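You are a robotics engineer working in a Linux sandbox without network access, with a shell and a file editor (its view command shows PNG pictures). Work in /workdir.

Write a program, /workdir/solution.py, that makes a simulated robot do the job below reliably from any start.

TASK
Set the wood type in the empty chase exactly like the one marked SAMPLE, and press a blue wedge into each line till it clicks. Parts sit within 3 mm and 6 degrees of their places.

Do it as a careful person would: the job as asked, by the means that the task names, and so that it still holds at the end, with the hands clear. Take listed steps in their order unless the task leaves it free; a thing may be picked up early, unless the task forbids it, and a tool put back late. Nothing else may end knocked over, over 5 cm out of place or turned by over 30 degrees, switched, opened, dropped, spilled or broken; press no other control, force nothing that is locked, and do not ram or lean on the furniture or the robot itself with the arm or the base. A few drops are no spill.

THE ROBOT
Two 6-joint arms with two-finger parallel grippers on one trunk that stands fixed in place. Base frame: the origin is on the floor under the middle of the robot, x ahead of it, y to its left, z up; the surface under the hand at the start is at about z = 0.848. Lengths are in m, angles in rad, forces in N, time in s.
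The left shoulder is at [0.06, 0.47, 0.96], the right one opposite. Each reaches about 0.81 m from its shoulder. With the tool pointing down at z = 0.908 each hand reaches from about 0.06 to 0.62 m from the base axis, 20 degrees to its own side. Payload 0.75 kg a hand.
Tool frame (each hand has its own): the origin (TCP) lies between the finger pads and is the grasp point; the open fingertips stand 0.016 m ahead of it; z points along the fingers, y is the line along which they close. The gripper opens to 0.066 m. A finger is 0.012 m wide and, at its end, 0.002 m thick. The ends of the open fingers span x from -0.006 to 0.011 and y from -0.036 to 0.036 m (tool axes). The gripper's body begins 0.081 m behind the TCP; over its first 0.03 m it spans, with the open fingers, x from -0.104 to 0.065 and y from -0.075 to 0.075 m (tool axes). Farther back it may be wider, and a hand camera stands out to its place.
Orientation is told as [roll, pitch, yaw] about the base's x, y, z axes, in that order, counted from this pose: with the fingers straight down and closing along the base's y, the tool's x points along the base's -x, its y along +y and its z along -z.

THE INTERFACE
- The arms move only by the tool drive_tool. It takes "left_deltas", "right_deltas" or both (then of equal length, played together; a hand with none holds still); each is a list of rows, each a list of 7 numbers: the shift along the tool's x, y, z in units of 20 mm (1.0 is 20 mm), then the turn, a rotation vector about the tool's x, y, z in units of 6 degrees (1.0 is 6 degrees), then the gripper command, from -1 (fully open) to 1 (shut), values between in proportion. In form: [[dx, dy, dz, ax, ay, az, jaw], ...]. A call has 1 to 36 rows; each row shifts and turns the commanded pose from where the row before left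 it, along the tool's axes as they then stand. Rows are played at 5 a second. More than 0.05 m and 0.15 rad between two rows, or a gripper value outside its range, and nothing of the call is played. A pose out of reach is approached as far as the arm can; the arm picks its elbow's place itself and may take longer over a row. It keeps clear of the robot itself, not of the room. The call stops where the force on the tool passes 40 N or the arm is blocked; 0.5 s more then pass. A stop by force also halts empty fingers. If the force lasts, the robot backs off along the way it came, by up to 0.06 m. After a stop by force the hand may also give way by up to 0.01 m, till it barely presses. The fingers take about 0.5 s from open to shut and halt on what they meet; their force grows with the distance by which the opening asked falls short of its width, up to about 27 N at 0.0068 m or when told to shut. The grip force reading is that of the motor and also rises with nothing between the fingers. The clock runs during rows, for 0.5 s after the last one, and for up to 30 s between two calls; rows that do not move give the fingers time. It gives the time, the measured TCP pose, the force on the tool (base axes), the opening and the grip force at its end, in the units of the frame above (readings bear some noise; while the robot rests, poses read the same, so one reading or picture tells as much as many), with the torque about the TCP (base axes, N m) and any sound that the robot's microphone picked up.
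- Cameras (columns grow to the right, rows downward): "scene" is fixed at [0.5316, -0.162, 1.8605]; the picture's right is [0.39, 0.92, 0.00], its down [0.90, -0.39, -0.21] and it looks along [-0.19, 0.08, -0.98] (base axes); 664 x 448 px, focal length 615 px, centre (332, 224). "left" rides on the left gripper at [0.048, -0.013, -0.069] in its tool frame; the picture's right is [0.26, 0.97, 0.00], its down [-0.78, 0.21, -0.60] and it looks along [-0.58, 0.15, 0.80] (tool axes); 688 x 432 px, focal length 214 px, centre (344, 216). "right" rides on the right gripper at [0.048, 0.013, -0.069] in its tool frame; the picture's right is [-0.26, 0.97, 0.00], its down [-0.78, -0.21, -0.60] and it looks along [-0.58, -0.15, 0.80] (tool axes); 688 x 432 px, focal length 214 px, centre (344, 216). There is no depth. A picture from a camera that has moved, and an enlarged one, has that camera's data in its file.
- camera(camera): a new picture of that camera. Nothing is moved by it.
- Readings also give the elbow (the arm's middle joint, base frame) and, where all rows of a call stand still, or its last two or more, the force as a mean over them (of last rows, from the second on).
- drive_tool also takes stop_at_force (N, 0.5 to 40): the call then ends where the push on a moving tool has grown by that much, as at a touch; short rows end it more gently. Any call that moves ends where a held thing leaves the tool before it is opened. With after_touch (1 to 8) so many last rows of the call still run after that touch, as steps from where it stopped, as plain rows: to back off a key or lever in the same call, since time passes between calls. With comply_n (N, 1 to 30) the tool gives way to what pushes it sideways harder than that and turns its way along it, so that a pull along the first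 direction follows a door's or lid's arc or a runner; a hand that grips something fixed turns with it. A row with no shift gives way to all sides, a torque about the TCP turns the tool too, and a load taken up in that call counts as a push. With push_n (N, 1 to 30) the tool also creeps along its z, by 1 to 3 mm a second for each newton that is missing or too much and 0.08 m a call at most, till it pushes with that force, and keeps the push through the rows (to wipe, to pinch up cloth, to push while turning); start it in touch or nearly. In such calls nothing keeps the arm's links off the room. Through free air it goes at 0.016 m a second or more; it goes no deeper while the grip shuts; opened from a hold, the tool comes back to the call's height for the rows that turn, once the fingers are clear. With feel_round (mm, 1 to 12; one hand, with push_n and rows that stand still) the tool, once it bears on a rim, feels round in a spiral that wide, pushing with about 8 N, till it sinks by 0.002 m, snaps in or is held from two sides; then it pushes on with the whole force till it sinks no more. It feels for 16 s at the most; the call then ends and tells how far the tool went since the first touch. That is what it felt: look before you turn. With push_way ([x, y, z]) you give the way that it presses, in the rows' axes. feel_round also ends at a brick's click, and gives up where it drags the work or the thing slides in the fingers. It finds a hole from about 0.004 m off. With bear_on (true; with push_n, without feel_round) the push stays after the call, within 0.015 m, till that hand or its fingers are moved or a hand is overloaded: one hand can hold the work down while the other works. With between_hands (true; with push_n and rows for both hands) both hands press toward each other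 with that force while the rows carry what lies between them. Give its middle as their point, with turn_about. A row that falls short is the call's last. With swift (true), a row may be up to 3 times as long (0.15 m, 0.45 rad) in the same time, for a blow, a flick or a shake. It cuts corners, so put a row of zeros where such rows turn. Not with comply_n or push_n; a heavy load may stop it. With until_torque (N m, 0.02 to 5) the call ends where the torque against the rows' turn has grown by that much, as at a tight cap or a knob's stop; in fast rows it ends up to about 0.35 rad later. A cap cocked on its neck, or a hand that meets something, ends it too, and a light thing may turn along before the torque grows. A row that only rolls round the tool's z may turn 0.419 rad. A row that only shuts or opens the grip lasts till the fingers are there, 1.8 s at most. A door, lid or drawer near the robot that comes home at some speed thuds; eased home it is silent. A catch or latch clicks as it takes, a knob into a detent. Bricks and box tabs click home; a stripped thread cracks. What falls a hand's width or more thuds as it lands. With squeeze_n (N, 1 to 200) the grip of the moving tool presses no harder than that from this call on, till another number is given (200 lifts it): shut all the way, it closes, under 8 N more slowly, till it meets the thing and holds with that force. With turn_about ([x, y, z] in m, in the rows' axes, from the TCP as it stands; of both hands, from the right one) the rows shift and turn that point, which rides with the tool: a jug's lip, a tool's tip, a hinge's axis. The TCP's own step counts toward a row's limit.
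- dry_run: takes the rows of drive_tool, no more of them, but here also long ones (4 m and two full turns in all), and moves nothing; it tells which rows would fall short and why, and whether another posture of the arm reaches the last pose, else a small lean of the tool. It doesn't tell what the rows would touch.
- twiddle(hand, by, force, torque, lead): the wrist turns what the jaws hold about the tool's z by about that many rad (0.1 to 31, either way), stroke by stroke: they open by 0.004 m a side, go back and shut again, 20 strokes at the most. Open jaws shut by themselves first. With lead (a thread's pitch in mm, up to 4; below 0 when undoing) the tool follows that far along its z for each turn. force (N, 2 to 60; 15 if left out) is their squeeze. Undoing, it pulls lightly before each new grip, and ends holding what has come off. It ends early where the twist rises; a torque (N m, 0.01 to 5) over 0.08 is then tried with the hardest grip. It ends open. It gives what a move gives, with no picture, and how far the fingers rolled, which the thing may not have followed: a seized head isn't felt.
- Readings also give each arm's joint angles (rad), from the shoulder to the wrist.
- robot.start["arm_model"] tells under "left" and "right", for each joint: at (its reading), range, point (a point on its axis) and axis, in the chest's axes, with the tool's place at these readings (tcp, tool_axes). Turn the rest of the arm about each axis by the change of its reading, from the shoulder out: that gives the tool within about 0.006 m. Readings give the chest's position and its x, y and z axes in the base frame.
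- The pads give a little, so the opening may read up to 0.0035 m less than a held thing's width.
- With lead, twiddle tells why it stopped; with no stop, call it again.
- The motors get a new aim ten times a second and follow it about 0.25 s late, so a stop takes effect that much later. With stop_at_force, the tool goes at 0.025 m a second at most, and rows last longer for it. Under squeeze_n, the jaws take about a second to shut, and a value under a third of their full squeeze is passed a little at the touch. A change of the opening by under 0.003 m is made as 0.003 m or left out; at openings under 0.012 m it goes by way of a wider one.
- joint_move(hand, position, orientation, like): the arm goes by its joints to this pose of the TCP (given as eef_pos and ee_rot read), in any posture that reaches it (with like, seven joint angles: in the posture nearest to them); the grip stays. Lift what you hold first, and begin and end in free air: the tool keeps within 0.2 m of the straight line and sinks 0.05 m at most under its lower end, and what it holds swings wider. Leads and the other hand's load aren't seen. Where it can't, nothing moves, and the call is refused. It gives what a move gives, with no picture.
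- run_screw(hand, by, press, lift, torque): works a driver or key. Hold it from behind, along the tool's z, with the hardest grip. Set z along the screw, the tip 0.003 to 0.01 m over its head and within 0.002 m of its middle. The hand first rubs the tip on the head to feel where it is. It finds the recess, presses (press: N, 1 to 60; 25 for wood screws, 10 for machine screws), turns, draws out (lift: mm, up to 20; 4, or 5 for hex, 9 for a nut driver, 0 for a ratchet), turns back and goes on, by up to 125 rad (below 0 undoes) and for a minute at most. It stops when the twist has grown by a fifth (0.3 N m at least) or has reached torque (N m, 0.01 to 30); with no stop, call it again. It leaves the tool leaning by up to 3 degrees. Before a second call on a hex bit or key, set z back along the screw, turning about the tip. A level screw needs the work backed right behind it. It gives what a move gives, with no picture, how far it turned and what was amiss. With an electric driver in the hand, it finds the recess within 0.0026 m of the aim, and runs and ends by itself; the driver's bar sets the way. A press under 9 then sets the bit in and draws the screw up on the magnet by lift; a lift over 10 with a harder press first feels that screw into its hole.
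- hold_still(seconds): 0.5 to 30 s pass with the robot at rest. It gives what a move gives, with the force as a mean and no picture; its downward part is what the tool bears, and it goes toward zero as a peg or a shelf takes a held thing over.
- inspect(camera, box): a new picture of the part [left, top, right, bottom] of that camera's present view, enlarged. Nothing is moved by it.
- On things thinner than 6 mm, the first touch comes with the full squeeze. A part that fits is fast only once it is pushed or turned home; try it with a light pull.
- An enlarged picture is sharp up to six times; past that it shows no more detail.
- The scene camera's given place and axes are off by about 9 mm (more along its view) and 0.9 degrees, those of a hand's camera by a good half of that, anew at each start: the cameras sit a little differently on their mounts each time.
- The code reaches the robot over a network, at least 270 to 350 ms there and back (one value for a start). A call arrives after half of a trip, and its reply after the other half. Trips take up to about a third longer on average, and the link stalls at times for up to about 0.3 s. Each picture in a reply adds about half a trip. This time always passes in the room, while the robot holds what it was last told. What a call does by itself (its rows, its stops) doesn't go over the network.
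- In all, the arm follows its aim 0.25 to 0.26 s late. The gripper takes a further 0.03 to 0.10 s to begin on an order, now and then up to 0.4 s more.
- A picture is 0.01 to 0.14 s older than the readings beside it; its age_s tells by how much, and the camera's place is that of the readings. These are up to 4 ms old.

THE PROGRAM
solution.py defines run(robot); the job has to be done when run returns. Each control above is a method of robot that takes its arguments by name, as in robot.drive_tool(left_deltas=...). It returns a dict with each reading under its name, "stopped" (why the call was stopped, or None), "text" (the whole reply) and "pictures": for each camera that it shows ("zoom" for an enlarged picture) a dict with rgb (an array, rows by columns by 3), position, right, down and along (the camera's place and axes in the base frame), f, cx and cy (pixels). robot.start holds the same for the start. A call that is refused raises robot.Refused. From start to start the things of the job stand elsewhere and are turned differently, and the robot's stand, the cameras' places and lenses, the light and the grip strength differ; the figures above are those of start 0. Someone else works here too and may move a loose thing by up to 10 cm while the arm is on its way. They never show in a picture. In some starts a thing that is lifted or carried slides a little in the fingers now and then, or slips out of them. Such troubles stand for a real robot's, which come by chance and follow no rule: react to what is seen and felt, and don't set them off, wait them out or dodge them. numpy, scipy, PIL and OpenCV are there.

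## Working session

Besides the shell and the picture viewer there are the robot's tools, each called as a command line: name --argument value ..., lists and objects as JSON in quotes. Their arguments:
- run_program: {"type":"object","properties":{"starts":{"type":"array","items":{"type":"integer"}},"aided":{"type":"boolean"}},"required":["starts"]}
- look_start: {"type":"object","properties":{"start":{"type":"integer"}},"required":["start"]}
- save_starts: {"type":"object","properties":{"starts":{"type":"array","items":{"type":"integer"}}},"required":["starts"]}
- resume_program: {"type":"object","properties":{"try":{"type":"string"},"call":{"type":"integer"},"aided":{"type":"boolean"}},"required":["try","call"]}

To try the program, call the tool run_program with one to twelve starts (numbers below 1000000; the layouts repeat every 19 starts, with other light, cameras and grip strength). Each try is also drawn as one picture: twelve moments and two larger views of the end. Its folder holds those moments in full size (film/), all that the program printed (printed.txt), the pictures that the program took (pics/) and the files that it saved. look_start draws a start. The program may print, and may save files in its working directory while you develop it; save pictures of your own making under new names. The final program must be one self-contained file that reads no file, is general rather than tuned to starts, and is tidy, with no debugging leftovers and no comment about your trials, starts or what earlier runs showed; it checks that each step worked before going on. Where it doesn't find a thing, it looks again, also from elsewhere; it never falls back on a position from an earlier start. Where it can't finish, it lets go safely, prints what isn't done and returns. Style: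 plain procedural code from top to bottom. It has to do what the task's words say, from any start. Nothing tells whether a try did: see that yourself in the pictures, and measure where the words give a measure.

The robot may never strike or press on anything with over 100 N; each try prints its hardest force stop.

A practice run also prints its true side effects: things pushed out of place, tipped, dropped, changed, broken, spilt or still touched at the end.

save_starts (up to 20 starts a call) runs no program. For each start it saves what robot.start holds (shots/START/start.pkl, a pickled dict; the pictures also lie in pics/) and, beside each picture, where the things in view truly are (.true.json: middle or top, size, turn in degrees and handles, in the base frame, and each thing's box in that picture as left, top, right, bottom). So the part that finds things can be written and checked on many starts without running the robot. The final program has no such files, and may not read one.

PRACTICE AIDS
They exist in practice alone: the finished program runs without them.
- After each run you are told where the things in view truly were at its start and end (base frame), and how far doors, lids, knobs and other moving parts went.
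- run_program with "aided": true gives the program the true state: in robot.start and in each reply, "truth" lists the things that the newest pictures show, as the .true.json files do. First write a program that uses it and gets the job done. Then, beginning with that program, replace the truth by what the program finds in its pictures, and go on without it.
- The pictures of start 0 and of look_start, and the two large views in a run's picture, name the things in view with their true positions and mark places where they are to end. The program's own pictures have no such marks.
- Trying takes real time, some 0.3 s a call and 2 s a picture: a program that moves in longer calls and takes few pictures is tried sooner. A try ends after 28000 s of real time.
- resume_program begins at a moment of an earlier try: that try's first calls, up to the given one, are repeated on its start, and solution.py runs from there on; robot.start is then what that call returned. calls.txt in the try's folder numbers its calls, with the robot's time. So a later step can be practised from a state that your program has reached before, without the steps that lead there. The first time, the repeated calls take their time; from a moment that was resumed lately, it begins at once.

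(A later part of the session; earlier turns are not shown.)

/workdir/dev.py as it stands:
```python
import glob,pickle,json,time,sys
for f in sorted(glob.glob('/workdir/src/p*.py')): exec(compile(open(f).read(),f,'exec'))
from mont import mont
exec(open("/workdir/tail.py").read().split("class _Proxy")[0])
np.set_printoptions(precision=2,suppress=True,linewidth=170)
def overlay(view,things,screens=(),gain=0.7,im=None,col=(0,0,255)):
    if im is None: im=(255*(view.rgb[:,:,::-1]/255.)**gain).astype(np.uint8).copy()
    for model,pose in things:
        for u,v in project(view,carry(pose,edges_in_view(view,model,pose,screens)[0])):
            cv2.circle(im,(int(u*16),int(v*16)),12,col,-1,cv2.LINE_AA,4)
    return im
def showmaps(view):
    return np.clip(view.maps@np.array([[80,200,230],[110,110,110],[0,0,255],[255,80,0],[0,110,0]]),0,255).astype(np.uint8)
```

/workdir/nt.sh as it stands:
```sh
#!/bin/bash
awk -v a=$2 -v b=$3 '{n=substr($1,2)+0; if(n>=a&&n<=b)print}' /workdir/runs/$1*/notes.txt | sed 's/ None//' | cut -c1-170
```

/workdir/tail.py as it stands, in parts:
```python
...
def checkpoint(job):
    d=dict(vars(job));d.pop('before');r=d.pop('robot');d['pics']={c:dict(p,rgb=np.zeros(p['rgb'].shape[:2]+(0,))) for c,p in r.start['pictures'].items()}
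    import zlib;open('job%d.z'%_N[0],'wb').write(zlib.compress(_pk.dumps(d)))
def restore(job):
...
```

run_program --starts '[18,19,21,22,23,24,25,27,28,29,35,36]'

```text
start 18: the program ran to its end; ended at 2114 s after 1178 calls; force stops 0; side effects: none; picture: runs/020_start18/film.png
truly, at the start (base frame, m): empty type chase middle [0.469, -0.221, 0.859], turned -98.0 degrees; letter c block middle [0.529, 0.067, 0.866], turned -91.0 degrees; letter r block middle [0.417, 0.068, 0.866], turned -91.0 degrees; letter a block middle [0.53, 0.175, 0.866], turned -91.0 degrees; letter f block middle [0.473, 0.067, 0.866], turned -91.0 degrees; letter t block middle [0.418, 0.176, 0.866], turned -91.0 degrees; diamond ornament block middle [0.473, 0.013, 0.866], turned -91.0 degrees; letter f block middle [0.361, 0.014, 0.866], turned -91.0 degrees; letter a block middle [0.53, 0.121, 0.866], turned -91.0 degrees; letter i block middle [0.416, -0.04, 0.866], turned -91.0 degrees; letter r block middle [0.474, 0.175, 0.866], turned -91.0 degrees; diamond ornament block middle [0.418, 0.122, 0.866], turned -91.0 degrees; letter t block middle [0.472, -0.041, 0.866], turned -91.0 degrees; letter o block middle [0.528, -0.041, 0.866], turned -91.0 degrees; letter d block middle [0.36, -0.04, 0.866], turned -91.0 degrees; letter a block middle [0.362, 0.122, 0.866], turned -91.0 degrees
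truly, at the end (base frame, m): empty type chase middle [0.47, -0.222, 0.859], turned -98.0 degrees; letter c block middle [0.513, -0.291, 0.867], turned -98.0 degrees; letter r block middle [0.516, -0.263, 0.867], turned -98.0 degrees; letter a block middle [0.42, -0.198, 0.867], turned -98.0 degrees; letter f block middle [0.464, -0.267, 0.867], turned -98.0 degrees; letter t block middle [0.409, -0.278, 0.867], turned -98.0 degrees; diamond ornament block middle [0.461, -0.288, 0.867], turned -98.0 degrees; letter f block middle [0.524, -0.206, 0.867], turned -98.0 degrees; letter a block middle [0.468, -0.24, 0.867], turned -98.0 degrees; letter i block middle [0.471, -0.218, 0.867], turned -98.0 degrees; letter r block middle [0.473, -0.198, 0.867], turned -98.0 degrees; diamond ornament block middle [0.476, -0.173, 0.867], turned -98.0 degrees; letter t block middle [0.527, -0.182, 0.867], turned -98.0 degrees; letter o block middle [0.413, -0.253, 0.867], turned -98.0 degrees; letter d block middle [0.417, -0.226, 0.867], turned -98.0 degrees; letter a block middle [0.521, -0.233, 0.867], turned -98.0 degrees
Setback: a thing is not where it was last seen
Setback: a thing is not where it was last seen
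Setback: a wedge did not click
Setback: a part did not go into its line
Line 1 is set and locked.
Line 2 is set and locked.
Line 3 is set and locked.

start 19: the program ran to its end; ended at 1231 s after 759 calls; force stops 0; side effects: none; picture: runs/020_start19/film.png
truly, at the start (base frame, m): empty type chase middle [0.413, -0.106, 0.867], turned -94.0 degrees; letter c block middle [0.516, 0.186, 0.874], turned -99.0 degrees; letter r block middle [0.406, 0.203, 0.874], turned -99.0 degrees; letter a block middle [0.533, 0.293, 0.874], turned -99.0 degrees; letter f block middle [0.461, 0.194, 0.874], turned -99.0 degrees; letter t block middle [0.422, 0.31, 0.874], turned -99.0 degrees; diamond ornament block middle [0.453, 0.141, 0.874], turned -99.0 degrees; letter f block middle [0.342, 0.158, 0.874], turned -99.0 degrees; letter a block middle [0.525, 0.239, 0.874], turned -99.0 degrees; letter i block middle [0.389, 0.096, 0.874], turned -99.0 degrees; letter r block middle [0.477, 0.301, 0.874], turned -99.0 degrees; diamond ornament block middle [0.414, 0.256, 0.874], turned -99.0 degrees; letter t block middle [0.445, 0.088, 0.874], turned -99.0 degrees; letter o block middle [0.5, 0.079, 0.874], turned -99.0 degrees; letter d block middle [0.334, 0.105, 0.874], turned -99.0 degrees; letter a block middle [0.359, 0.265, 0.874], turned -99.0 degrees
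truly, at the end (base frame, m): empty type chase middle [0.413, -0.107, 0.867], turned -94.0 degrees; letter c block middle [0.46, -0.173, 0.875], turned -94.0 degrees; letter r block middle [0.462, -0.145, 0.875], turned -94.0 degrees; letter a block middle [0.363, -0.085, 0.875], turned -94.0 degrees; letter f block middle [0.409, -0.152, 0.875], turned -94.0 degrees; letter t block middle [0.356, -0.166, 0.875], turned -94.0 degrees; diamond ornament block middle [0.417, -0.058, 0.875], turned -94.0 degrees; letter f block middle [0.466, -0.088, 0.875], turned -94.0 degrees; letter a block middle [0.411, -0.125, 0.875], turned -94.0 degrees; letter i block middle [0.413, -0.103, 0.875], turned -94.0 degrees; letter r block middle [0.415, -0.082, 0.875], turned -94.0 degrees; diamond ornament block middle [0.407, -0.173, 0.875], turned -94.0 degrees; letter t block middle [0.468, -0.064, 0.875], turned -94.0 degrees; letter o block middle [0.358, -0.14, 0.875], turned -94.0 degrees; letter d block middle [0.361, -0.113, 0.875], turned -94.0 degrees; letter a block middle [0.464, -0.115, 0.875], turned -94.0 degrees
Line 1 is set and locked.
Line 2 is set and locked.
Line 3 is set and locked.

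start 21: the program ran to its end; ended at 1717 s after 952 calls; force stops 0; side effects: none; picture: runs/020_start21/film.png
truly, at the start (base frame, m): empty type chase middle [0.491, -0.139, 0.856], turned -96.0 degrees; letter c block middle [0.555, 0.191, 0.864], turned -83.0 degrees; letter r block middle [0.444, 0.177, 0.864], turned -83.0 degrees; letter a block middle [0.541, 0.298, 0.864], turned -83.0 degrees; letter f block middle [0.499, 0.184, 0.864], turned -83.0 degrees; letter t block middle [0.43, 0.284, 0.864], turned -83.0 degrees; diamond ornament block middle [0.506, 0.13, 0.864], turned -83.0 degrees; letter f block middle [0.395, 0.116, 0.864], turned -83.0 degrees; letter a block middle [0.548, 0.245, 0.864], turned -83.0 degrees; letter i block middle [0.458, 0.07, 0.864], turned -83.0 degrees; letter r block middle [0.486, 0.291, 0.864], turned -83.0 degrees; diamond ornament block middle [0.437, 0.23, 0.864], turned -83.0 degrees; letter t block middle [0.513, 0.077, 0.864], turned -83.0 degrees; letter o block middle [0.569, 0.084, 0.864], turned -83.0 degrees; letter d block middle [0.402, 0.062, 0.864], turned -83.0 degrees; letter a block middle [0.381, 0.223, 0.864], turned -83.0 degrees
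truly, at the end (base frame, m): empty type chase middle [0.491, -0.139, 0.856], turned -97.0 degrees; letter c block middle [0.536, -0.207, 0.865], turned -97.0 degrees; letter r block middle [0.539, -0.179, 0.865], turned -97.0 degrees; letter a block middle [0.442, -0.115, 0.865], turned -97.0 degrees; letter f block middle [0.486, -0.184, 0.865], turned -97.0 degrees; letter t block middle [0.548, -0.099, 0.865], turned -97.0 degrees; diamond ornament block middle [0.483, -0.205, 0.865], turned -97.0 degrees; letter f block middle [0.545, -0.122, 0.865], turned -97.0 degrees; letter a block middle [0.489, -0.157, 0.865], turned -97.0 degrees; letter i block middle [0.492, -0.135, 0.865], turned -97.0 degrees; letter r block middle [0.494, -0.114, 0.865], turned -97.0 degrees; diamond ornament block middle [0.497, -0.09, 0.865], turned -96.0 degrees; letter t block middle [0.432, -0.196, 0.865], turned -97.0 degrees; letter o block middle [0.435, -0.17, 0.865], turned -97.0 degrees; letter d block middle [0.439, -0.143, 0.865], turned -97.0 degrees; letter a block middle [0.542, -0.149, 0.865], turned -97.0 degrees
Setback: a thing is not where it was last seen
Line 1 is set and locked.
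Line 2 is set and locked.
Line 3 is set and locked.

start 22: the program ran to its end; ended at 1646 s after 905 calls; force stops 0; side effects: none; picture: runs/020_start22/film.png
truly, at the start (base frame, m): empty type chase middle [0.421, -0.158, 0.853], turned -84.0 degrees; letter c block middle [0.585, 0.127, 0.861], turned -97.0 degrees; letter r block middle [0.474, 0.14, 0.861], turned -97.0 degrees; letter a block middle [0.598, 0.234, 0.861], turned -97.0 degrees; letter f block middle [0.53, 0.134, 0.861], turned -97.0 degrees; letter t block middle [0.487, 0.248, 0.861], turned -97.0 degrees; diamond ornament block middle [0.523, 0.08, 0.861], turned -97.0 degrees; letter f block middle [0.412, 0.093, 0.861], turned -97.0 degrees; letter a block middle [0.592, 0.181, 0.861], turned -97.0 degrees; letter i block middle [0.461, 0.033, 0.861], turned -97.0 degrees; letter r block middle [0.542, 0.241, 0.861], turned -97.0 degrees; diamond ornament block middle [0.48, 0.194, 0.861], turned -97.0 degrees; letter t block middle [0.517, 0.026, 0.861], turned -97.0 degrees; letter o block middle [0.572, 0.02, 0.861], turned -97.0 degrees; letter d block middle [0.406, 0.04, 0.861], turned -97.0 degrees; letter a block middle [0.425, 0.201, 0.861], turned -97.0 degrees
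truly, at the end (base frame, m): empty type chase middle [0.421, -0.158, 0.853], turned -84.0 degrees; letter c block middle [0.479, -0.214, 0.862], turned -84.0 degrees; letter r block middle [0.476, -0.186, 0.862], turned -84.0 degrees; letter a block middle [0.367, -0.146, 0.862], turned -84.0 degrees; letter f block middle [0.425, -0.203, 0.862], turned -84.0 degrees; letter t block middle [0.468, -0.106, 0.862], turned -84.0 degrees; diamond ornament block middle [0.416, -0.109, 0.862], turned -84.0 degrees; letter f block middle [0.47, -0.13, 0.862], turned -84.0 degrees; letter a block middle [0.423, -0.176, 0.862], turned -84.0 degrees; letter i block middle [0.42, -0.154, 0.862], turned -84.0 degrees; letter r block middle [0.418, -0.133, 0.862], turned -84.0 degrees; diamond ornament block middle [0.428, -0.224, 0.862], turned -84.0 degrees; letter t block middle [0.376, -0.227, 0.862], turned -84.0 degrees; letter o block middle [0.373, -0.201, 0.862], turned -84.0 degrees; letter d block middle [0.371, -0.174, 0.862], turned -84.0 degrees; letter a block middle [0.473, -0.157, 0.862], turned -84.0 degrees
Setback: a part did not go into its line
Setback: a thing is not where it was last seen
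Line 1 is set and locked.
Line 2 is set and locked.
Line 3 is set and locked.

start 23: the program ran to its end; ended at 1214 s after 622 calls; force stops 0; side effects: none; picture: runs/020_start23/film.png
truly, at the start (base frame, m): empty type chase middle [0.391, -0.113, 0.852], turned -90.0 degrees; letter c block middle [0.494, 0.151, 0.86], turned -92.0 degrees; letter r block middle [0.382, 0.155, 0.86], turned -92.0 degrees; letter a block middle [0.497, 0.259, 0.86], turned -92.0 degrees; letter f block middle [0.438, 0.153, 0.86], turned -92.0 degrees; letter t block middle [0.385, 0.263, 0.86], turned -92.0 degrees; diamond ornament block middle [0.436, 0.099, 0.86], turned -92.0 degrees; letter f block middle [0.324, 0.103, 0.86], turned -92.0 degrees; letter a block middle [0.496, 0.205, 0.86], turned -92.0 degrees; letter i block middle [0.378, 0.047, 0.86], turned -92.0 degrees; letter r block middle [0.441, 0.261, 0.86], turned -92.0 degrees; diamond ornament block middle [0.384, 0.209, 0.86], turned -92.0 degrees; letter t block middle [0.434, 0.045, 0.86], turned -92.0 degrees; letter o block middle [0.49, 0.043, 0.86], turned -92.0 degrees; letter d block middle [0.322, 0.049, 0.86], turned -92.0 degrees; letter a block middle [0.328, 0.211, 0.86], turned -92.0 degrees
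truly, at the end (base frame, m): empty type chase middle [0.392, -0.114, 0.852], turned -90.0 degrees; letter c block middle [0.443, -0.176, 0.861], turned -90.0 degrees; letter r block middle [0.444, -0.148, 0.861], turned -90.0 degrees; letter a block middle [0.498, 0.259, 0.86], turned -92.0 degrees; letter f block middle [0.438, 0.153, 0.86], turned -92.0 degrees; letter t block middle [0.386, 0.263, 0.86], turned -92.0 degrees; diamond ornament block middle [0.436, 0.099, 0.86], turned -92.0 degrees; letter f block middle [0.444, -0.091, 0.861], turned -90.0 degrees; letter a block middle [0.496, 0.205, 0.86], turned -92.0 degrees; letter i block middle [0.378, 0.047, 0.86], turned -92.0 degrees; letter r block middle [0.442, 0.261, 0.86], turned -92.0 degrees; diamond ornament block middle [0.325, 0.109, 0.86], turned -92.0 degrees; letter t block middle [0.444, -0.068, 0.861], turned -90.0 degrees; letter o block middle [0.49, 0.043, 0.86], turned -92.0 degrees; letter d block middle [0.322, 0.049, 0.86], turned -92.0 degrees; letter a block middle [0.444, -0.118, 0.861], turned -90.0 degrees
Setback: a thing is not where it was last seen
Setback: a thing is not where it was last seen
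Setback: a thing is not where it was last seen
Setback: a thing is not where it was last seen
Setback: a thing is not where it was last seen
Setback: a thing is not where it was last seen
Setback: a thing is not where it was last seen
Setback: a thing is not where it was last seen
Setback: a thing is not where it was last seen
Setback: a thing is not where it was last seen
Setback: a thing is not where it was last seen
Setback: a thing is not where it was last seen
Setback: a thing is not where it was last seen
Setback: a thing is not where it was last seen
Setback: a thing is not where it was last seen
Setback: a thing is not where it was last seen
Setback: a thing is not where it was last seen
Setback: a thing is not where it was last seen
Setback: a thing is not where it was last seen
Setback: a thing is not where it was last seen
Setback: a thing is not where it was last seen
Setback: a thing is not where it was last seen
Setback: a thing is not where it was last seen
Setback: a thing is not where it was last seen
Setback: a thing is not where it was last seen
Setback: a thing is not where it was last seen
Setback: a thing is not where it was last seen
Setback: a thing is not where it was last seen
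Setback: a thing is not where it was last seen
Setback: a thing is not where it was last seen
Setback: a thing is not where it was last seen
Setback: a thing is not where it was last seen
Setback: a thing is not where it was last seen
Setback: a thing is not where it was last seen
Setback: a thing is not where it was last seen
Setback: a thing is not where it was last seen
Setback: a thing is not where it was last seen
Setback: a thing is not where it was last seen
Setback: a thing is not where it was last seen
Setback: a thing is not where it was last seen
Setback: a thing is not where it was last seen
Not done: 1 of the parts of line 1 are not seen in their places.
Not done: the wedge of line 1 has not clicked.
Not done: 7 of the parts of line 2 are not seen in their places.
Not done: the wedge of line 2 has not clicked.
Not done: 6 of the parts of line 3 are not seen in their places.
Not done: the wedge of line 3 has not clicked.

start 24: the program ran to its end; ended at 1103 s after 652 calls; force stops 0; side effects: none; picture: runs/020_start24/film.png
truly, at the start (base frame, m): empty type chase middle [0.367, -0.256, 0.86], turned -81.0 degrees; letter c block middle [0.492, 0.051, 0.868], turned -86.0 degrees; letter r block middle [0.38, 0.044, 0.868], turned -86.0 degrees; letter a block middle [0.484, 0.159, 0.868], turned -86.0 degrees; letter f block middle [0.436, 0.048, 0.868], turned -86.0 degrees; letter t block middle [0.372, 0.151, 0.868], turned -86.0 degrees; diamond ornament block middle [0.439, -0.006, 0.868], turned -86.0 degrees; letter f block middle [0.328, -0.014, 0.868], turned -86.0 degrees; letter a block middle [0.488, 0.105, 0.868], turned -86.0 degrees; letter i block middle [0.387, -0.064, 0.868], turned -86.0 degrees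; letter r block middle [0.428, 0.155, 0.868], turned -86.0 degrees; diamond ornament block middle [0.376, 0.097, 0.868], turned -86.0 degrees; letter t block middle [0.443, -0.06, 0.868], turned -86.0 degrees; letter o block middle [0.499, -0.056, 0.868], turned -86.0 degrees; letter d block middle [0.332, -0.068, 0.868], turned -86.0 degrees; letter a block middle [0.32, 0.093, 0.868], turned -86.0 degrees
truly, at the end (base frame, m): empty type chase middle [0.368, -0.256, 0.86], turned -81.0 degrees; letter c block middle [0.429, -0.309, 0.869], turned -81.0 degrees; letter r block middle [0.424, -0.282, 0.869], turned -81.0 degrees; letter a block middle [0.314, -0.246, 0.869], turned -82.0 degrees; letter f block middle [0.374, -0.301, 0.869], turned -81.0 degrees; letter t block middle [0.326, -0.327, 0.869], turned -81.0 degrees; diamond ornament block middle [0.378, -0.321, 0.869], turned -81.0 degrees; letter f block middle [0.416, -0.225, 0.869], turned -81.0 degrees; letter a block middle [0.37, -0.274, 0.869], turned -81.0 degrees; letter i block middle [0.367, -0.252, 0.869], turned -81.0 degrees; letter r block middle [0.364, -0.231, 0.869], turned -81.0 degrees; diamond ornament block middle [0.36, -0.208, 0.869], turned -81.0 degrees; letter t block middle [0.412, -0.202, 0.869], turned -81.0 degrees; letter o block middle [0.322, -0.301, 0.869], turned -82.0 degrees; letter d block middle [0.318, -0.274, 0.869], turned -82.0 degrees; letter a block middle [0.42, -0.252, 0.869], turned -81.0 degrees
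Line 1 is set and locked.
Line 2 is set and locked.
Line 3 is set and locked.

start 25: the program ran to its end; ended at 2899 s after 1518 calls; force stops 2, the hardest at 45 N; side effects: none; picture: runs/020_start25/film.png
truly, at the start (base frame, m): empty type chase middle [0.355, -0.112, 0.862], turned -95.0 degrees; letter c block middle [0.472, 0.171, 0.87], turned -91.0 degrees; letter r block middle [0.36, 0.172, 0.87], turned -91.0 degrees; letter a block middle [0.473, 0.279, 0.87], turned -91.0 degrees; letter f block middle [0.416, 0.172, 0.87], turned -91.0 degrees; letter t block middle [0.361, 0.28, 0.87], turned -91.0 degrees; diamond ornament block middle [0.416, 0.118, 0.87], turned -91.0 degrees; letter f block middle [0.304, 0.119, 0.87], turned -91.0 degrees; letter a block middle [0.473, 0.225, 0.87], turned -91.0 degrees; letter i block middle [0.359, 0.064, 0.87], turned -91.0 degrees; letter r block middle [0.417, 0.28, 0.87], turned -91.0 degrees; diamond ornament block middle [0.361, 0.226, 0.87], turned -91.0 degrees; letter t block middle [0.415, 0.064, 0.87], turned -91.0 degrees; letter o block middle [0.471, 0.063, 0.87], turned -91.0 degrees; letter d block middle [0.303, 0.065, 0.87], turned -91.0 degrees; letter a block middle [0.305, 0.227, 0.87], turned -91.0 degrees
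truly, at the end (base frame, m): empty type chase middle [0.356, -0.116, 0.862], turned -95.0 degrees; letter c block middle [0.402, -0.183, 0.871], turned -95.0 degrees; letter r block middle [0.405, -0.155, 0.871], turned -95.0 degrees; letter a block middle [0.306, -0.094, 0.871], turned -95.0 degrees; letter f block middle [0.352, -0.161, 0.871], turned -95.0 degrees; letter t block middle [0.299, -0.175, 0.871], turned -95.0 degrees; diamond ornament block middle [0.35, -0.182, 0.871], turned -95.0 degrees; letter f block middle [0.41, -0.098, 0.871], turned -95.0 degrees; letter a block middle [0.355, -0.134, 0.871], turned -95.0 degrees; letter i block middle [0.357, -0.113, 0.871], turned -95.0 degrees; letter r block middle [0.358, -0.092, 0.871], turned -95.0 degrees; diamond ornament block middle [0.36, -0.068, 0.871], turned 85.0 degrees; letter t block middle [0.412, -0.075, 0.871], turned -95.0 degrees; letter o block middle [0.301, -0.149, 0.871], turned -95.0 degrees; letter d block middle [0.303, -0.122, 0.871], turned -95.0 degrees; letter a block middle [0.407, -0.125, 0.871], turned -95.0 degrees
Setback: the hand did not get to its place
Setback: the hand did not get to its place
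Setback: the hand did not get to its place
Setback: the hand did not get to its place
Setback: the hand did not get to its place
Setback: the hand did not get to its place
Setback: stopped in row 4 (left hand): the force on the tool passed its limit at 44 N (the readings are from after the stop); the commanded pose is now the measured one
Setback: the hand did not get to its place
Setback: the hand did not get to its place
Setback: the fingers missed a part
Setback: the fingers missed a part
Setback: the hand did not get to its place
Setback: the hand can't take the pose that a part needs
Setback: the hand can't take the pose that a part needs
Setback: the hand did not get to its place
Setback: the hand did not get to its place
Setback: stopped in row 4 (left hand): the force on the tool passed its limit at 45 N (the readings are from after the stop); the commanded pose is now the measured one
Setback: the hand did not get to its place
Line 1 is set and locked.
Line 2 is set and locked.
Line 3 is set and locked.

start 27: the program ran to its end; ended at 1204 s after 747 calls; force stops 0; side effects: none; picture: runs/020_start27/film.png
truly, at the start (base frame, m): empty type chase middle [0.47, -0.186, 0.859], turned -95.0 degrees; letter c block middle [0.51, 0.094, 0.867], turned -83.0 degrees; letter r block middle [0.399, 0.081, 0.867], turned -83.0 degrees; letter a block middle [0.497, 0.201, 0.867], turned -83.0 degrees; letter f block middle [0.455, 0.087, 0.867], turned -83.0 degrees; letter t block middle [0.386, 0.188, 0.867], turned -83.0 degrees; diamond ornament block middle [0.461, 0.034, 0.867], turned -83.0 degrees; letter f block middle [0.35, 0.02, 0.867], turned -83.0 degrees; letter a block middle [0.504, 0.147, 0.867], turned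 -83.0 degrees; letter i block middle [0.412, -0.027, 0.867], turned -83.0 degrees; letter r block middle [0.442, 0.194, 0.867], turned -83.0 degrees; diamond ornament block middle [0.392, 0.134, 0.867], turned -83.0 degrees; letter t block middle [0.467, -0.02, 0.867], turned -83.0 degrees; letter o block middle [0.523, -0.013, 0.867], turned -83.0 degrees; letter d block middle [0.356, -0.033, 0.867], turned -83.0 degrees; letter a block middle [0.337, 0.127, 0.867], turned -83.0 degrees
truly, at the end (base frame, m): empty type chase middle [0.467, -0.187, 0.859], turned -94.0 degrees; letter c block middle [0.515, -0.253, 0.868], turned -94.0 degrees; letter r block middle [0.517, -0.225, 0.868], turned -94.0 degrees; letter a block middle [0.417, -0.165, 0.868], turned -94.0 degrees; letter f block middle [0.464, -0.232, 0.868], turned -94.0 degrees; letter t block middle [0.41, -0.246, 0.868], turned -94.0 degrees; diamond ornament block middle [0.462, -0.253, 0.868], turned -94.0 degrees; letter f block middle [0.521, -0.168, 0.868], turned -94.0 degrees; letter a block middle [0.466, -0.205, 0.868], turned -94.0 degrees; letter i block middle [0.468, -0.183, 0.868], turned -94.0 degrees; letter r block middle [0.47, -0.162, 0.868], turned -94.0 degrees; diamond ornament block middle [0.471, -0.138, 0.868], turned -94.0 degrees; letter t block middle [0.523, -0.145, 0.868], turned -94.0 degrees; letter o block middle [0.413, -0.22, 0.868], turned -94.0 degrees; letter d block middle [0.415, -0.194, 0.868], turned -94.0 degrees; letter a block middle [0.519, -0.195, 0.868], turned -94.0 degrees
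Setback: a thing is not where it was last seen
Line 1 is set and locked.
Line 2 is set and locked.
Line 3 is set and locked.

start 28: the program ran to its end; ended at 3767 s after 1626 calls; force stops 6, the hardest at 51 N; side effects: thanks stamp was pushed out of place; liner pen was pushed out of place; ty case is still touched; ty quoin1 is still touched; picture: runs/020_start28/film.png
truly, at the start (base frame, m): empty type chase middle [0.455, -0.119, 0.849], turned -103.0 degrees; letter c block middle [0.554, 0.174, 0.856], turned -93.0 degrees; letter r block middle [0.442, 0.18, 0.856], turned -93.0 degrees; letter a block middle [0.559, 0.282, 0.856], turned -93.0 degrees; letter f block middle [0.498, 0.177, 0.856], turned -93.0 degrees; letter t block middle [0.447, 0.288, 0.856], turned -93.0 degrees; diamond ornament block middle [0.495, 0.123, 0.856], turned -93.0 degrees; letter f block middle [0.383, 0.129, 0.856], turned -93.0 degrees; letter a block middle [0.556, 0.228, 0.856], turned -93.0 degrees; letter i block middle [0.436, 0.072, 0.856], turned -93.0 degrees; letter r block middle [0.503, 0.285, 0.856], turned -93.0 degrees; diamond ornament block middle [0.444, 0.234, 0.856], turned -93.0 degrees; letter t block middle [0.492, 0.069, 0.856], turned -93.0 degrees; letter o block middle [0.548, 0.066, 0.856], turned -93.0 degrees; letter d block middle [0.38, 0.075, 0.856], turned -93.0 degrees; letter a block middle [0.389, 0.237, 0.856], turned -93.0 degrees
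truly, at the end (base frame, m): empty type chase middle [0.455, -0.12, 0.849], turned -103.0 degrees; letter c block middle [0.491, -0.192, 0.857], turned -103.0 degrees; letter r block middle [0.498, -0.165, 0.857], turned -103.0 degrees; letter a block middle [0.629, 0.23, 0.856], turned -93.0 degrees; letter f block middle [0.445, -0.164, 0.857], turned -103.0 degrees; letter t block middle [0.516, -0.086, 0.857], turned -103.0 degrees; diamond ornament block middle [0.466, -0.072, 0.857], turned -103.0 degrees; letter f block middle [0.511, -0.109, 0.857], turned -103.0 degrees; letter a block middle [0.45, -0.137, 0.857], turned -103.0 degrees; letter i block middle [0.456, -0.116, 0.857], turned -103.0 degrees; letter r block middle [0.46, -0.095, 0.857], turned -103.0 degrees; diamond ornament block middle [0.439, -0.184, 0.857], turned -103.0 degrees; letter t block middle [0.39, -0.169, 0.857], turned -103.0 degrees; letter o block middle [0.624, 0.013, 0.856], turned -92.0 degrees; letter d block middle [0.457, 0.126, 0.856], turned -93.0 degrees; letter a block middle [0.505, -0.135, 0.857], turned -103.0 degrees
not where it was last seen
Setback: a thing is not where it was last seen
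Setback: a thing is not where it was last seen
Setback: a thing is not where it was last seen
Setback: a thing is not where it was last seen
Setback: a thing is not where it was last seen
Setback: a thing is not where it was last seen
Setback: a thing is not where it was last seen
Setback: a thing is not where it was last seen
Setback: a thing is not where it was last seen
Setback: something lies where a part was to be put
Setback: something lies where a part was to be put
Setback: something lies where a part was to be put
Setback: something lies where a part was to be put
Setback: stopped in row 7 (left hand): the force on the tool passed its limit at 40 N (the readings are from after the stop); the commanded pose is now the measured one
Setback: something lies where a part was to be put
Setback: something lies where a part was to be put
Setback: something lies where a part was to be put
Setback: stopped in row 7 (left hand): the force on the tool passed its limit at 43 N (the readings are from after the stop); the commanded pose is now the measured one
Setback: something lies where a part was to be put
Setback: something lies where a part was to be put
Setback: something lies where a part was to be put
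Setback: stopped in row 8 (left hand): the force on the tool passed its limit at 40 N (the readings are from after the stop); the commanded pose is now the measured one
Setback: something lies where a part was to be put
Could not clear the left hand: stopped in row 8 (left hand): the force on the tool passed its limit at 40 N (the readings are from after the stop); the commanded pose is now the measured one
Could not clear the left hand: stopped in row 7 (left hand): the force on the tool passed its limit at 44 N (the readings are from after the stop); the commanded pose is now the measured one
Could not clear the left hand: something lies where a part was to be put
Could not clear the left hand: stopped in row 8 (left hand): the force on the tool passed its limit at 51 N (the readings are from after the stop); the commanded pose is now the measured one
Not done: 1 of the parts of line 1 are not seen in their places.
Not done: the wedge of line 1 has not clicked.
Not done: 4 of the parts of line 2 are not seen in their places.
Not done: the wedge of line 2 has not clicked.
Not done: 5 of the parts of line 3 are not seen in their places.
Not done: the wedge of line 3 has not clicked.

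start 29: the program ran to its end; ended at 1436 s after 844 calls; force stops 0; side effects: none; picture: runs/020_start29/film.png
truly, at the start (base frame, m): empty type chase middle [0.384, -0.182, 0.861], turned -90.0 degrees; letter c block middle [0.48, 0.117, 0.869], turned -89.0 degrees; letter r block middle [0.368, 0.115, 0.869], turned -89.0 degrees; letter a block middle [0.477, 0.225, 0.869], turned -89.0 degrees; letter f block middle [0.424, 0.116, 0.869], turned -89.0 degrees; letter t block middle [0.365, 0.222, 0.869], turned -89.0 degrees; diamond ornament block middle [0.425, 0.062, 0.869], turned -89.0 degrees; letter f block middle [0.313, 0.059, 0.869], turned -89.0 degrees; letter a block middle [0.478, 0.171, 0.869], turned -89.0 degrees; letter i block middle [0.37, 0.007, 0.869], turned -89.0 degrees; letter r block middle [0.421, 0.224, 0.869], turned -89.0 degrees; diamond ornament block middle [0.366, 0.168, 0.869], turned -89.0 degrees; letter t block middle [0.426, 0.008, 0.869], turned -89.0 degrees; letter o block middle [0.482, 0.009, 0.869], turned -89.0 degrees; letter d block middle [0.314, 0.005, 0.869], turned -89.0 degrees; letter a block middle [0.31, 0.167, 0.869], turned -89.0 degrees
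truly, at the end (base frame, m): empty type chase middle [0.384, -0.182, 0.861], turned -90.0 degrees; letter c block middle [0.436, -0.244, 0.87], turned -90.0 degrees; letter r block middle [0.436, -0.216, 0.87], turned -90.0 degrees; letter a block middle [0.332, -0.165, 0.87], turned -90.0 degrees; letter f block middle [0.385, -0.227, 0.87], turned -90.0 degrees; letter t block middle [0.332, -0.246, 0.87], turned -90.0 degrees; diamond ornament block middle [0.384, -0.248, 0.87], turned -90.0 degrees; letter f block middle [0.435, -0.159, 0.87], turned -90.0 degrees; letter a block middle [0.384, -0.2, 0.87], turned -90.0 degrees; letter i block middle [0.384, -0.178, 0.87], turned -90.0 degrees; letter r block middle [0.384, -0.157, 0.87], turned -90.0 degrees; diamond ornament block middle [0.384, -0.133, 0.87], turned -90.0 degrees; letter t block middle [0.435, -0.135, 0.87], turned -90.0 degrees; letter o block middle [0.332, -0.22, 0.87], turned -90.0 degrees; letter d block middle [0.332, -0.193, 0.87], turned -90.0 degrees; letter a block middle [0.436, -0.186, 0.87], turned -90.0 degrees
Setback: a wedge did not click
Line 1 is set and locked.
Line 2 is set and locked.
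Line 3 is set and locked.

start 35: the program ran to its end; ended at 1366 s after 828 calls; force stops 0; side effects: none; picture: runs/020_start35/film.png
truly, at the start (base frame, m): empty type chase middle [0.46, -0.143, 0.858], turned -87.0 degrees; letter c block middle [0.56, 0.137, 0.866], turned -87.0 degrees; letter r block middle [0.448, 0.13, 0.866], turned -87.0 degrees; letter a block middle [0.554, 0.245, 0.866], turned -87.0 degrees; letter f block middle [0.504, 0.134, 0.866], turned -87.0 degrees; letter t block middle [0.442, 0.238, 0.866], turned -87.0 degrees; diamond ornament block middle [0.507, 0.08, 0.866], turned -87.0 degrees; letter f block middle [0.396, 0.073, 0.866], turned -87.0 degrees; letter a block middle [0.557, 0.191, 0.866], turned -87.0 degrees; letter i block middle [0.455, 0.022, 0.866], turned -87.0 degrees; letter r block middle [0.498, 0.241, 0.866], turned -87.0 degrees; diamond ornament block middle [0.445, 0.184, 0.866], turned -87.0 degrees; letter t block middle [0.511, 0.026, 0.866], turned -87.0 degrees; letter o block middle [0.566, 0.029, 0.866], turned -87.0 degrees; letter d block middle [0.399, 0.019, 0.866], turned -87.0 degrees; letter a block middle [0.389, 0.181, 0.866], turned -87.0 degrees
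truly, at the end (base frame, m): empty type chase middle [0.462, -0.143, 0.858], turned -87.0 degrees; letter c block middle [0.517, -0.202, 0.867], turned -87.0 degrees; letter r block middle [0.515, -0.174, 0.867], turned -86.0 degrees; letter a block middle [0.409, -0.128, 0.867], turned -87.0 degrees; letter f block middle [0.464, -0.188, 0.867], turned -87.0 degrees; letter t block middle [0.511, -0.093, 0.867], turned -87.0 degrees; diamond ornament block middle [0.459, -0.094, 0.867], turned -87.0 degrees; letter f block middle [0.512, -0.117, 0.867], turned -86.0 degrees; letter a block middle [0.462, -0.161, 0.867], turned -87.0 degrees; letter i block middle [0.461, -0.139, 0.867], turned -87.0 degrees; letter r block middle [0.46, -0.118, 0.867], turned -87.0 degrees; diamond ornament block middle [0.465, -0.209, 0.867], turned -87.0 degrees; letter t block middle [0.413, -0.209, 0.867], turned -87.0 degrees; letter o block middle [0.412, -0.183, 0.867], turned -87.0 degrees; letter d block middle [0.411, -0.156, 0.867], turned -87.0 degrees; letter a block middle [0.514, -0.144, 0.867], turned -86.0 degrees
Setback: a thing is not where it was last seen
Line 1 is set and locked.
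Line 2 is set and locked.
Line 3 is set and locked.

start 36: the program ran to its end; ended at 1092 s after 672 calls; force stops 0; side effects: none; picture: runs/020_start36/film.png
truly, at the start (base frame, m): empty type chase middle [0.418, -0.202, 0.86], turned -88.0 degrees; letter c block middle [0.478, 0.088, 0.868], turned -89.0 degrees; letter r block middle [0.366, 0.086, 0.868], turned -89.0 degrees; letter a block middle [0.476, 0.196, 0.868], turned -89.0 degrees; letter f block middle [0.422, 0.087, 0.868], turned -89.0 degrees; letter t block middle [0.364, 0.194, 0.868], turned -89.0 degrees; diamond ornament block middle [0.423, 0.033, 0.868], turned -89.0 degrees; letter f block middle [0.311, 0.031, 0.868], turned -89.0 degrees; letter a block middle [0.477, 0.142, 0.868], turned -89.0 degrees; letter i block middle [0.368, -0.022, 0.868], turned -89.0 degrees; letter r block middle [0.42, 0.195, 0.868], turned -89.0 degrees; diamond ornament block middle [0.365, 0.14, 0.868], turned -89.0 degrees; letter t block middle [0.424, -0.021, 0.868], turned -89.0 degrees; letter o block middle [0.48, -0.02, 0.868], turned -89.0 degrees; letter d block middle [0.312, -0.023, 0.868], turned -89.0 degrees; letter a block middle [0.309, 0.139, 0.868], turned -89.0 degrees
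truly, at the end (base frame, m): empty type chase middle [0.419, -0.201, 0.86], turned -88.0 degrees; letter c block middle [0.473, -0.262, 0.869], turned -88.0 degrees; letter r block middle [0.472, -0.234, 0.869], turned -88.0 degrees; letter a block middle [0.367, -0.185, 0.869], turned -88.0 degrees; letter f block middle [0.421, -0.247, 0.869], turned -88.0 degrees; letter t block middle [0.369, -0.267, 0.869], turned -88.0 degrees; diamond ornament block middle [0.421, -0.268, 0.869], turned -88.0 degrees; letter f block middle [0.47, -0.177, 0.869], turned -88.0 degrees; letter a block middle [0.42, -0.22, 0.869], turned -88.0 degrees; letter i block middle [0.419, -0.198, 0.869], turned -88.0 degrees; letter r block middle [0.419, -0.177, 0.869], turned -88.0 degrees; diamond ornament block middle [0.418, -0.153, 0.869], turned -88.0 degrees; letter t block middle [0.47, -0.154, 0.869], turned -88.0 degrees; letter o block middle [0.368, -0.241, 0.869], turned -88.0 degrees; letter d block middle [0.367, -0.214, 0.869], turned -88.0 degrees; letter a block middle [0.471, -0.204, 0.869], turned -88.0 degrees
Setback: a thing is not where it was last seen
Line 1 is set and locked.
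Line 2 is set and locked.
Line 3 is set and locked.
```

```bash
cd /workdir && grep mount runs/020_start23/notes.txt; ./nt.sh 020_start23 40 700 | grep -E "STEP|SETB|sight|rough|astray|doubt" | sed 's/cost.*//' | awk '/SETB/{n++} n<7' | tail -52 | cut -c1-120
```

```text
#6 mount left [1.0 2.3 9.3 -0.7 2.4 -5.3] 1.00
#13 mount right [-3.3 0.9 -2.8 0.8 -1.4 9.2] 1.00
#88 STEP left 22.83 [383.9 157.4] [497.8 166.7] 
#90 astray left 22.83 blur 2.46 [0.2 0.8 -0.3 91.0 17.4 43.5] 0.49
#90 astray left 22.83 blur 2.46 [-1.5 1.9 -9.3 -5.2 -168.8 56.7] 0.57
#90 SETBACK a thing is not where it was last seen
#94 STEP right 26.90 [329.4 174.9] [445.6 -162.6] 
#96 rough right 26.90 blur 16.21 [21.2 3.3 -10.4 38.6 -34.6 24.5] 1.00
#98 sight right 26.90 blur 3.73 [-0.8 -1.2 1.4 15.0 3.1 6.2] 0.98
#108 sight right 179.10 blur 4.71 [-1.9 -2.7 2.4 -17.9 -4.5 17.5] 0.96
#124 STEP left 28.82 [384.9 169.2] [328.8 172.8] 
#126 sight left 28.82 blur 4.43 [2.8 -0.5 -0.6 5.7 -23.9 5.9] 0.98
#128 sight left 28.82 blur 2.27 [-0.2 0.0 -0.2 -0.7 2.9 1.4] 0.98
#149 STEP left 22.83 [438.8 158.2] [497.8 166.6] 
#151 astray left 22.83 blur 2.17 [-6.9 2.7 -18.4 63.0 -125.9 6.8] 0.65
#151 astray left 22.83 blur 2.17 [0.7 0.4 -0.4 -9.3 1.8 10.8] 0.46
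#151 SETBACK a thing is not where it was last seen
#155 STEP right 28.82 [328.7 171.4] [444.8 -135.8] 
#157 sight right 28.82 blur 2.29 [0.2 0.1 0.1 7.0 6.8 1.0] 0.97
#164 sight right 179.10 blur 2.29 [-0.8 0.2 0.8 -9.8 -12.8 8.7] 0.95
#176 STEP left 31.01 [330.5 225.5] [328.7 172.7] 
#178 sight left 31.01 blur 4.29 [1.1 0.1 -0.2 1.0 -2.2 3.6] 0.98
#180 sight left 31.01 blur 2.26 [0.0 0.3 0.3 2.1 0.3 3.5] 0.98
#197 STEP left 31.01 [437.7 148.9] [358.1 171.4] 
#199 astray left 31.01 blur 2.83 [-1.2 -5.0 -0.8 -151.7 -1.2 -7.0] 0.43
#199 astray left 31.01 blur 2.83 [-1.2 -5.0 -0.8 -151.7 -1.2 -7.0] 0.43
#199 SETBACK a thing is not where it was last seen
#205 STEP left 31.01 [437.7 148.8] [338.8 191.9] 
#207 astray left 31.01 blur 4.67 [-2.9 4.2 1.8 -26.1 41.0 17.2] 0.43
#207 astray left 31.01 blur 4.67 [0.1 3.3 1.1 8.9 -22.8 105.1] 0.43
#207 SETBACK a thing is not where it was last seen
#217 STEP left 22.83 [438.9 158.8] [497.8 166.7] 
#219 astray left 22.83 blur 5.81 [-10.2 1.0 -20.0 -40.4 27.0 5.6] 0.66
#219 astray left 22.83 blur 5.81 [-1.2 1.0 0.6 -0.1 -3.4 17.7] 0.46
#219 SETBACK a thing is not where it was last seen
#223 STEP right 31.01 [329.5 170.8] [445.1 -105.7] 
#225 sight right 31.01 blur 2.26 [-0.5 -0.0 -0.5 -2.5 -0.8 1.9] 0.99
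#237 sight right 179.10 blur 2.17 [-0.5 0.6 0.1 -5.1 -5.8 4.0] 0.97
#249 STEP right 22.83 [326.9 117.0] [445.3 -78.7] 
#251 sight right 22.83 blur 2.21 [-0.4 0.4 -0.5 2.7 17.3 -3.4] 0.95
#258 sight right 179.10 blur 2.15 [-0.8 -0.1 -0.2 -6.6 -10.1 3.5] 0.98
#270 STEP right 23.99 [437.0 58.2] [446.9 -54.6] 
#272 sight right 23.99 blur 2.10 [-0.2 0.4 0.4 1.6 1.7 1.0] 0.93
#279 sight right 179.10 blur 2.10 [-0.1 -0.1 -0.3 0.3 -0.3 1.4] 0.91
#291 STEP left 18.61 [386.8 223.6] [327.0 123.8] 
#293 rough left 18.61 blur 6.75 [-0.7 -0.0 -0.8 17.9 -1.3 0.7] 1.00
#295 sight left 18.61 blur 3.10 [0.5 0.2 0.0 2.2 -30.0 9.0] 0.96
#312 STEP left 18.61 [437.4 105.5] [359.6 200.6] 
#314 astray left 18.61 blur 2.72 [0.2 -0.6 -0.2 -22.7 -6.5 5.7] 0.42
#314 astray left 18.61 blur 2.72 [-8.5 1.6 -19.0 44.6 23.6 -21.2] 0.60
#314 SETBACK a thing is not where it was last seen
#320 STEP left 18.61 [437.4 105.5] [328.0 152.7] 
#322 astray left 18.61 blur 4.63 [1.4 -1.8 -0.8 -86.7 -38.8 -14.1] 0.41
#322 astray left 18.61 blur 4.63 [1.4 -1.8 -0.8 -86.7 -38.8 -14.1] 0.41
```

```bash
cd /workdir && ./nt.sh 020_start23 40 88 | grep -E "identify" | cut -c1-120; python3 showfit.py 020_start23 43 44 45 46 47 90
```

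```text
#44 identify 28.82 [384.9 169.2 853.2] -91.83 [-0.0 0.0 1.0] [99.1 99.1]
#45 identify 22.83 [440.9 167.1 853.2] -91.66 [-0.0 0.0 1.0] [99.0 99.0]
#46 identify 18.61 [386.8 223.6 853.2] -92.19 [-0.0 0.0 1.0] [97.2 97.2]
#47 identify 24.88 [442.8 221.3 853.2] -92.01 [-0.0 0.0 1.0] [97.9 97.9]
#48 identify 16.00 [383.0 114.7 853.2] -92.00 [-0.0 0.0 1.0] [98.2 98.2]
#49 identify 18.61 [438.9 112.6 853.2] -91.97 [0.0 0.0 1.0] [96.6 96.6]
#50 identify 26.90 [496.9 164.7 853.2] -91.83 [0.0 -0.0 1.0] [98.9 98.9]
#51 identify 31.01 [330.5 225.5 853.2] -91.83 [-0.0 -0.0 1.0] [98.3 98.3]
#52 identify 22.83 [326.9 117.0 853.2] -91.97 [0.0 -0.0 1.0] [99.1 99.1]
#53 identify 31.01 [498.8 219.0 853.2] -92.05 [-0.0 0.0 1.0] [98.5 98.5]
#54 identify 16.00 [494.9 110.5 853.2] -92.10 [0.0 0.0 1.0] [97.1 97.1]
#55 identify 28.82 [444.8 276.0 853.2] -91.80 [0.0 -0.0 1.0] [99.2 99.2]
#56 identify 23.99 [388.7 277.9 853.2] -92.16 [0.0 0.0 1.0] [98.7 98.7]
#57 identify 23.99 [437.0 58.2 853.2] -92.05 [-0.0 -0.0 1.0] [98.1 98.1]
#58 identify 12.97 [381.2 60.2 853.2] -92.14 [0.0 0.0 1.0] [97.7 97.7]
#59 identify 31.01 [500.8 273.5 853.2] -92.00 [0.0 0.0 1.0] [98.6 98.6]
#60 identify 26.09 [325.1 62.3 853.2] -92.06 [-0.0 0.0 1.0] [97.9 97.9]
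#61 identify 16.00 [332.4 279.5 853.2] -92.23 [0.0 -0.0 1.0] [96.2 96.2]
#62 identify 28.05 [493.0 56.0 853.2] -92.02 [-0.0 0.0 1.0] [98.1 98.1]
#83 identify 22.83 [383.9 157.4 873.2] -93.42 [-0.0 0.0 1.0] [89.6 89.6]
#84 identify 12.97 [403.5 210.3 873.2] -4.88 [0.0 0.0 1.0] [53.8 53.8]
#85 identify 22.83 [438.8 158.2 873.2] -92.47 [0.0 -0.0 1.0] [97.2 97.2]
#86 identify 12.97 [421.1 105.2 873.2] -4.43 [0.0 0.0 1.0] [52.9 52.9]
#87 identify 24.88 [440.6 211.6 873.2] -92.33 [-0.0 0.0 1.0] [97.3 97.3]
#88 identify 26.90 [329.4 174.9 853.2] -92.54 [0.0 -0.0 1.0] [99.1 99.1]Traceback (most recent call last):
  File "/workdir/showfit.py", line 39, in <module>
    v,m,p,s=fit_view(run,recs[n]);im=overlay(v,[(m,p)],s)
            ~~~~~~~~^^^^^^^^^^^^^
  File "/workdir/showfit.py", line 26, in fit_view
    if run+'k' not in _M: _M[run+'k']=load_job(run.split('/')[-1]).kinds
                                      ~~~~~~~~^^^^^^^^^^^^^^^^^^^^
  File "/workdir/showfit.py", line 14, in load_job
    return SimpleNamespace(**pickle.loads(zlib.decompress(open(f,'rb').read())))
                             ~~~~~~~~~~~~^^^^^^^^^^^^^^^^^^^^^^^^^^^^^^^^^^^^^^
AttributeError: Can't get attribute 'Refused' on <module '__main__' from '/workdir/showfit.py'>
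```

View /workdir/v/f.png

```text
The path /workdir/v/f.png does not exist. Please provide a valid path.
```

```bash
cd /workdir && sed -i "s/^import zlib$/import zlib\nclass Refused(Exception): pass/" showfit.py && sed -i "s/d.pop('before');/d.pop('before');d.pop('troubles');/" tail.py; ./nt.sh 020_start23 63 94 | cut -c1-120; python3 showfit.py 020_start23 43 80 82 83 85 90
```

```text
#64 rough left 26.90 blur 16.34 [21.0 -4.1 1.0 9.1 -37.3 -5.9] 1.00
#66 sight left 26.90 blur 3.70 [-0.9 1.6 0.6 -9.7 32.0 1.2] 0.98
#68 at grasp [-0.4 0.2 1.2 4.1 0.3 1.3]
#69 shut 28.80 30.00 33.10
#71 held left 26.90 [-1.4 0.3 1.8 0.2 43.9 -0.5] 0.93
#73 held left 26.90 [-0.2 0.3 0.2 0.1 7.9 -1.6] 0.95
#75 put 3.00 [-1.4 -1.2 -1.8 -6.0 0.1 5.5] (-0.90 -0.30 5.30)
#76 put 7.00 [-0.4 -0.4 -2.2 2.8 -3.9 -3.6] (-0.90 1.50 10.90)
#81 chase [393.8 -100.3 849.2] -90.12 0.98
#83 identify 22.83 [383.9 157.4 873.2] -93.42 [-0.0 0.0 1.0] [89.6 89.6]
#84 identify 12.97 [403.5 210.3 873.2] -4.88 [0.0 0.0 1.0] [53.8 53.8]
#85 identify 22.83 [438.8 158.2 873.2] -92.47 [0.0 -0.0 1.0] [97.2 97.2]
#86 identify 12.97 [421.1 105.2 873.2] -4.43 [0.0 0.0 1.0] [52.9 52.9]
#87 identify 24.88 [440.6 211.6 873.2] -92.33 [-0.0 0.0 1.0] [97.3 97.3]
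#88 identify 26.90 [329.4 174.9 853.2] -92.54 [0.0 -0.0 1.0] [99.1 99.1]
#88 survey 22 missing 0
#88 STEP left 22.83 [383.9 157.4] [497.8 166.7] cost 0.55 tilt [15.0 15.0] False [-0.0 0.0 1.0] [0.0 0.0 1.0]
#90 astray left 22.83 blur 2.46 [0.2 0.8 -0.3 91.0 17.4 43.5] 0.49
#90 astray left 22.83 blur 2.46 [-1.5 1.9 -9.3 -5.2 -168.8 56.7] 0.57
#90 SETBACK a thing is not where it was last seen
#93 chase [393.8 -100.3 849.2] -90.12 0.98
#94 survey 19 missing 0
#94 STEP right 26.90 [329.4 174.9] [445.6 -162.6] cost 1.77 tilt [35.0 35.0] True [0.0 -0.0 1.0] [-0.0 -0.0 1.0]
```

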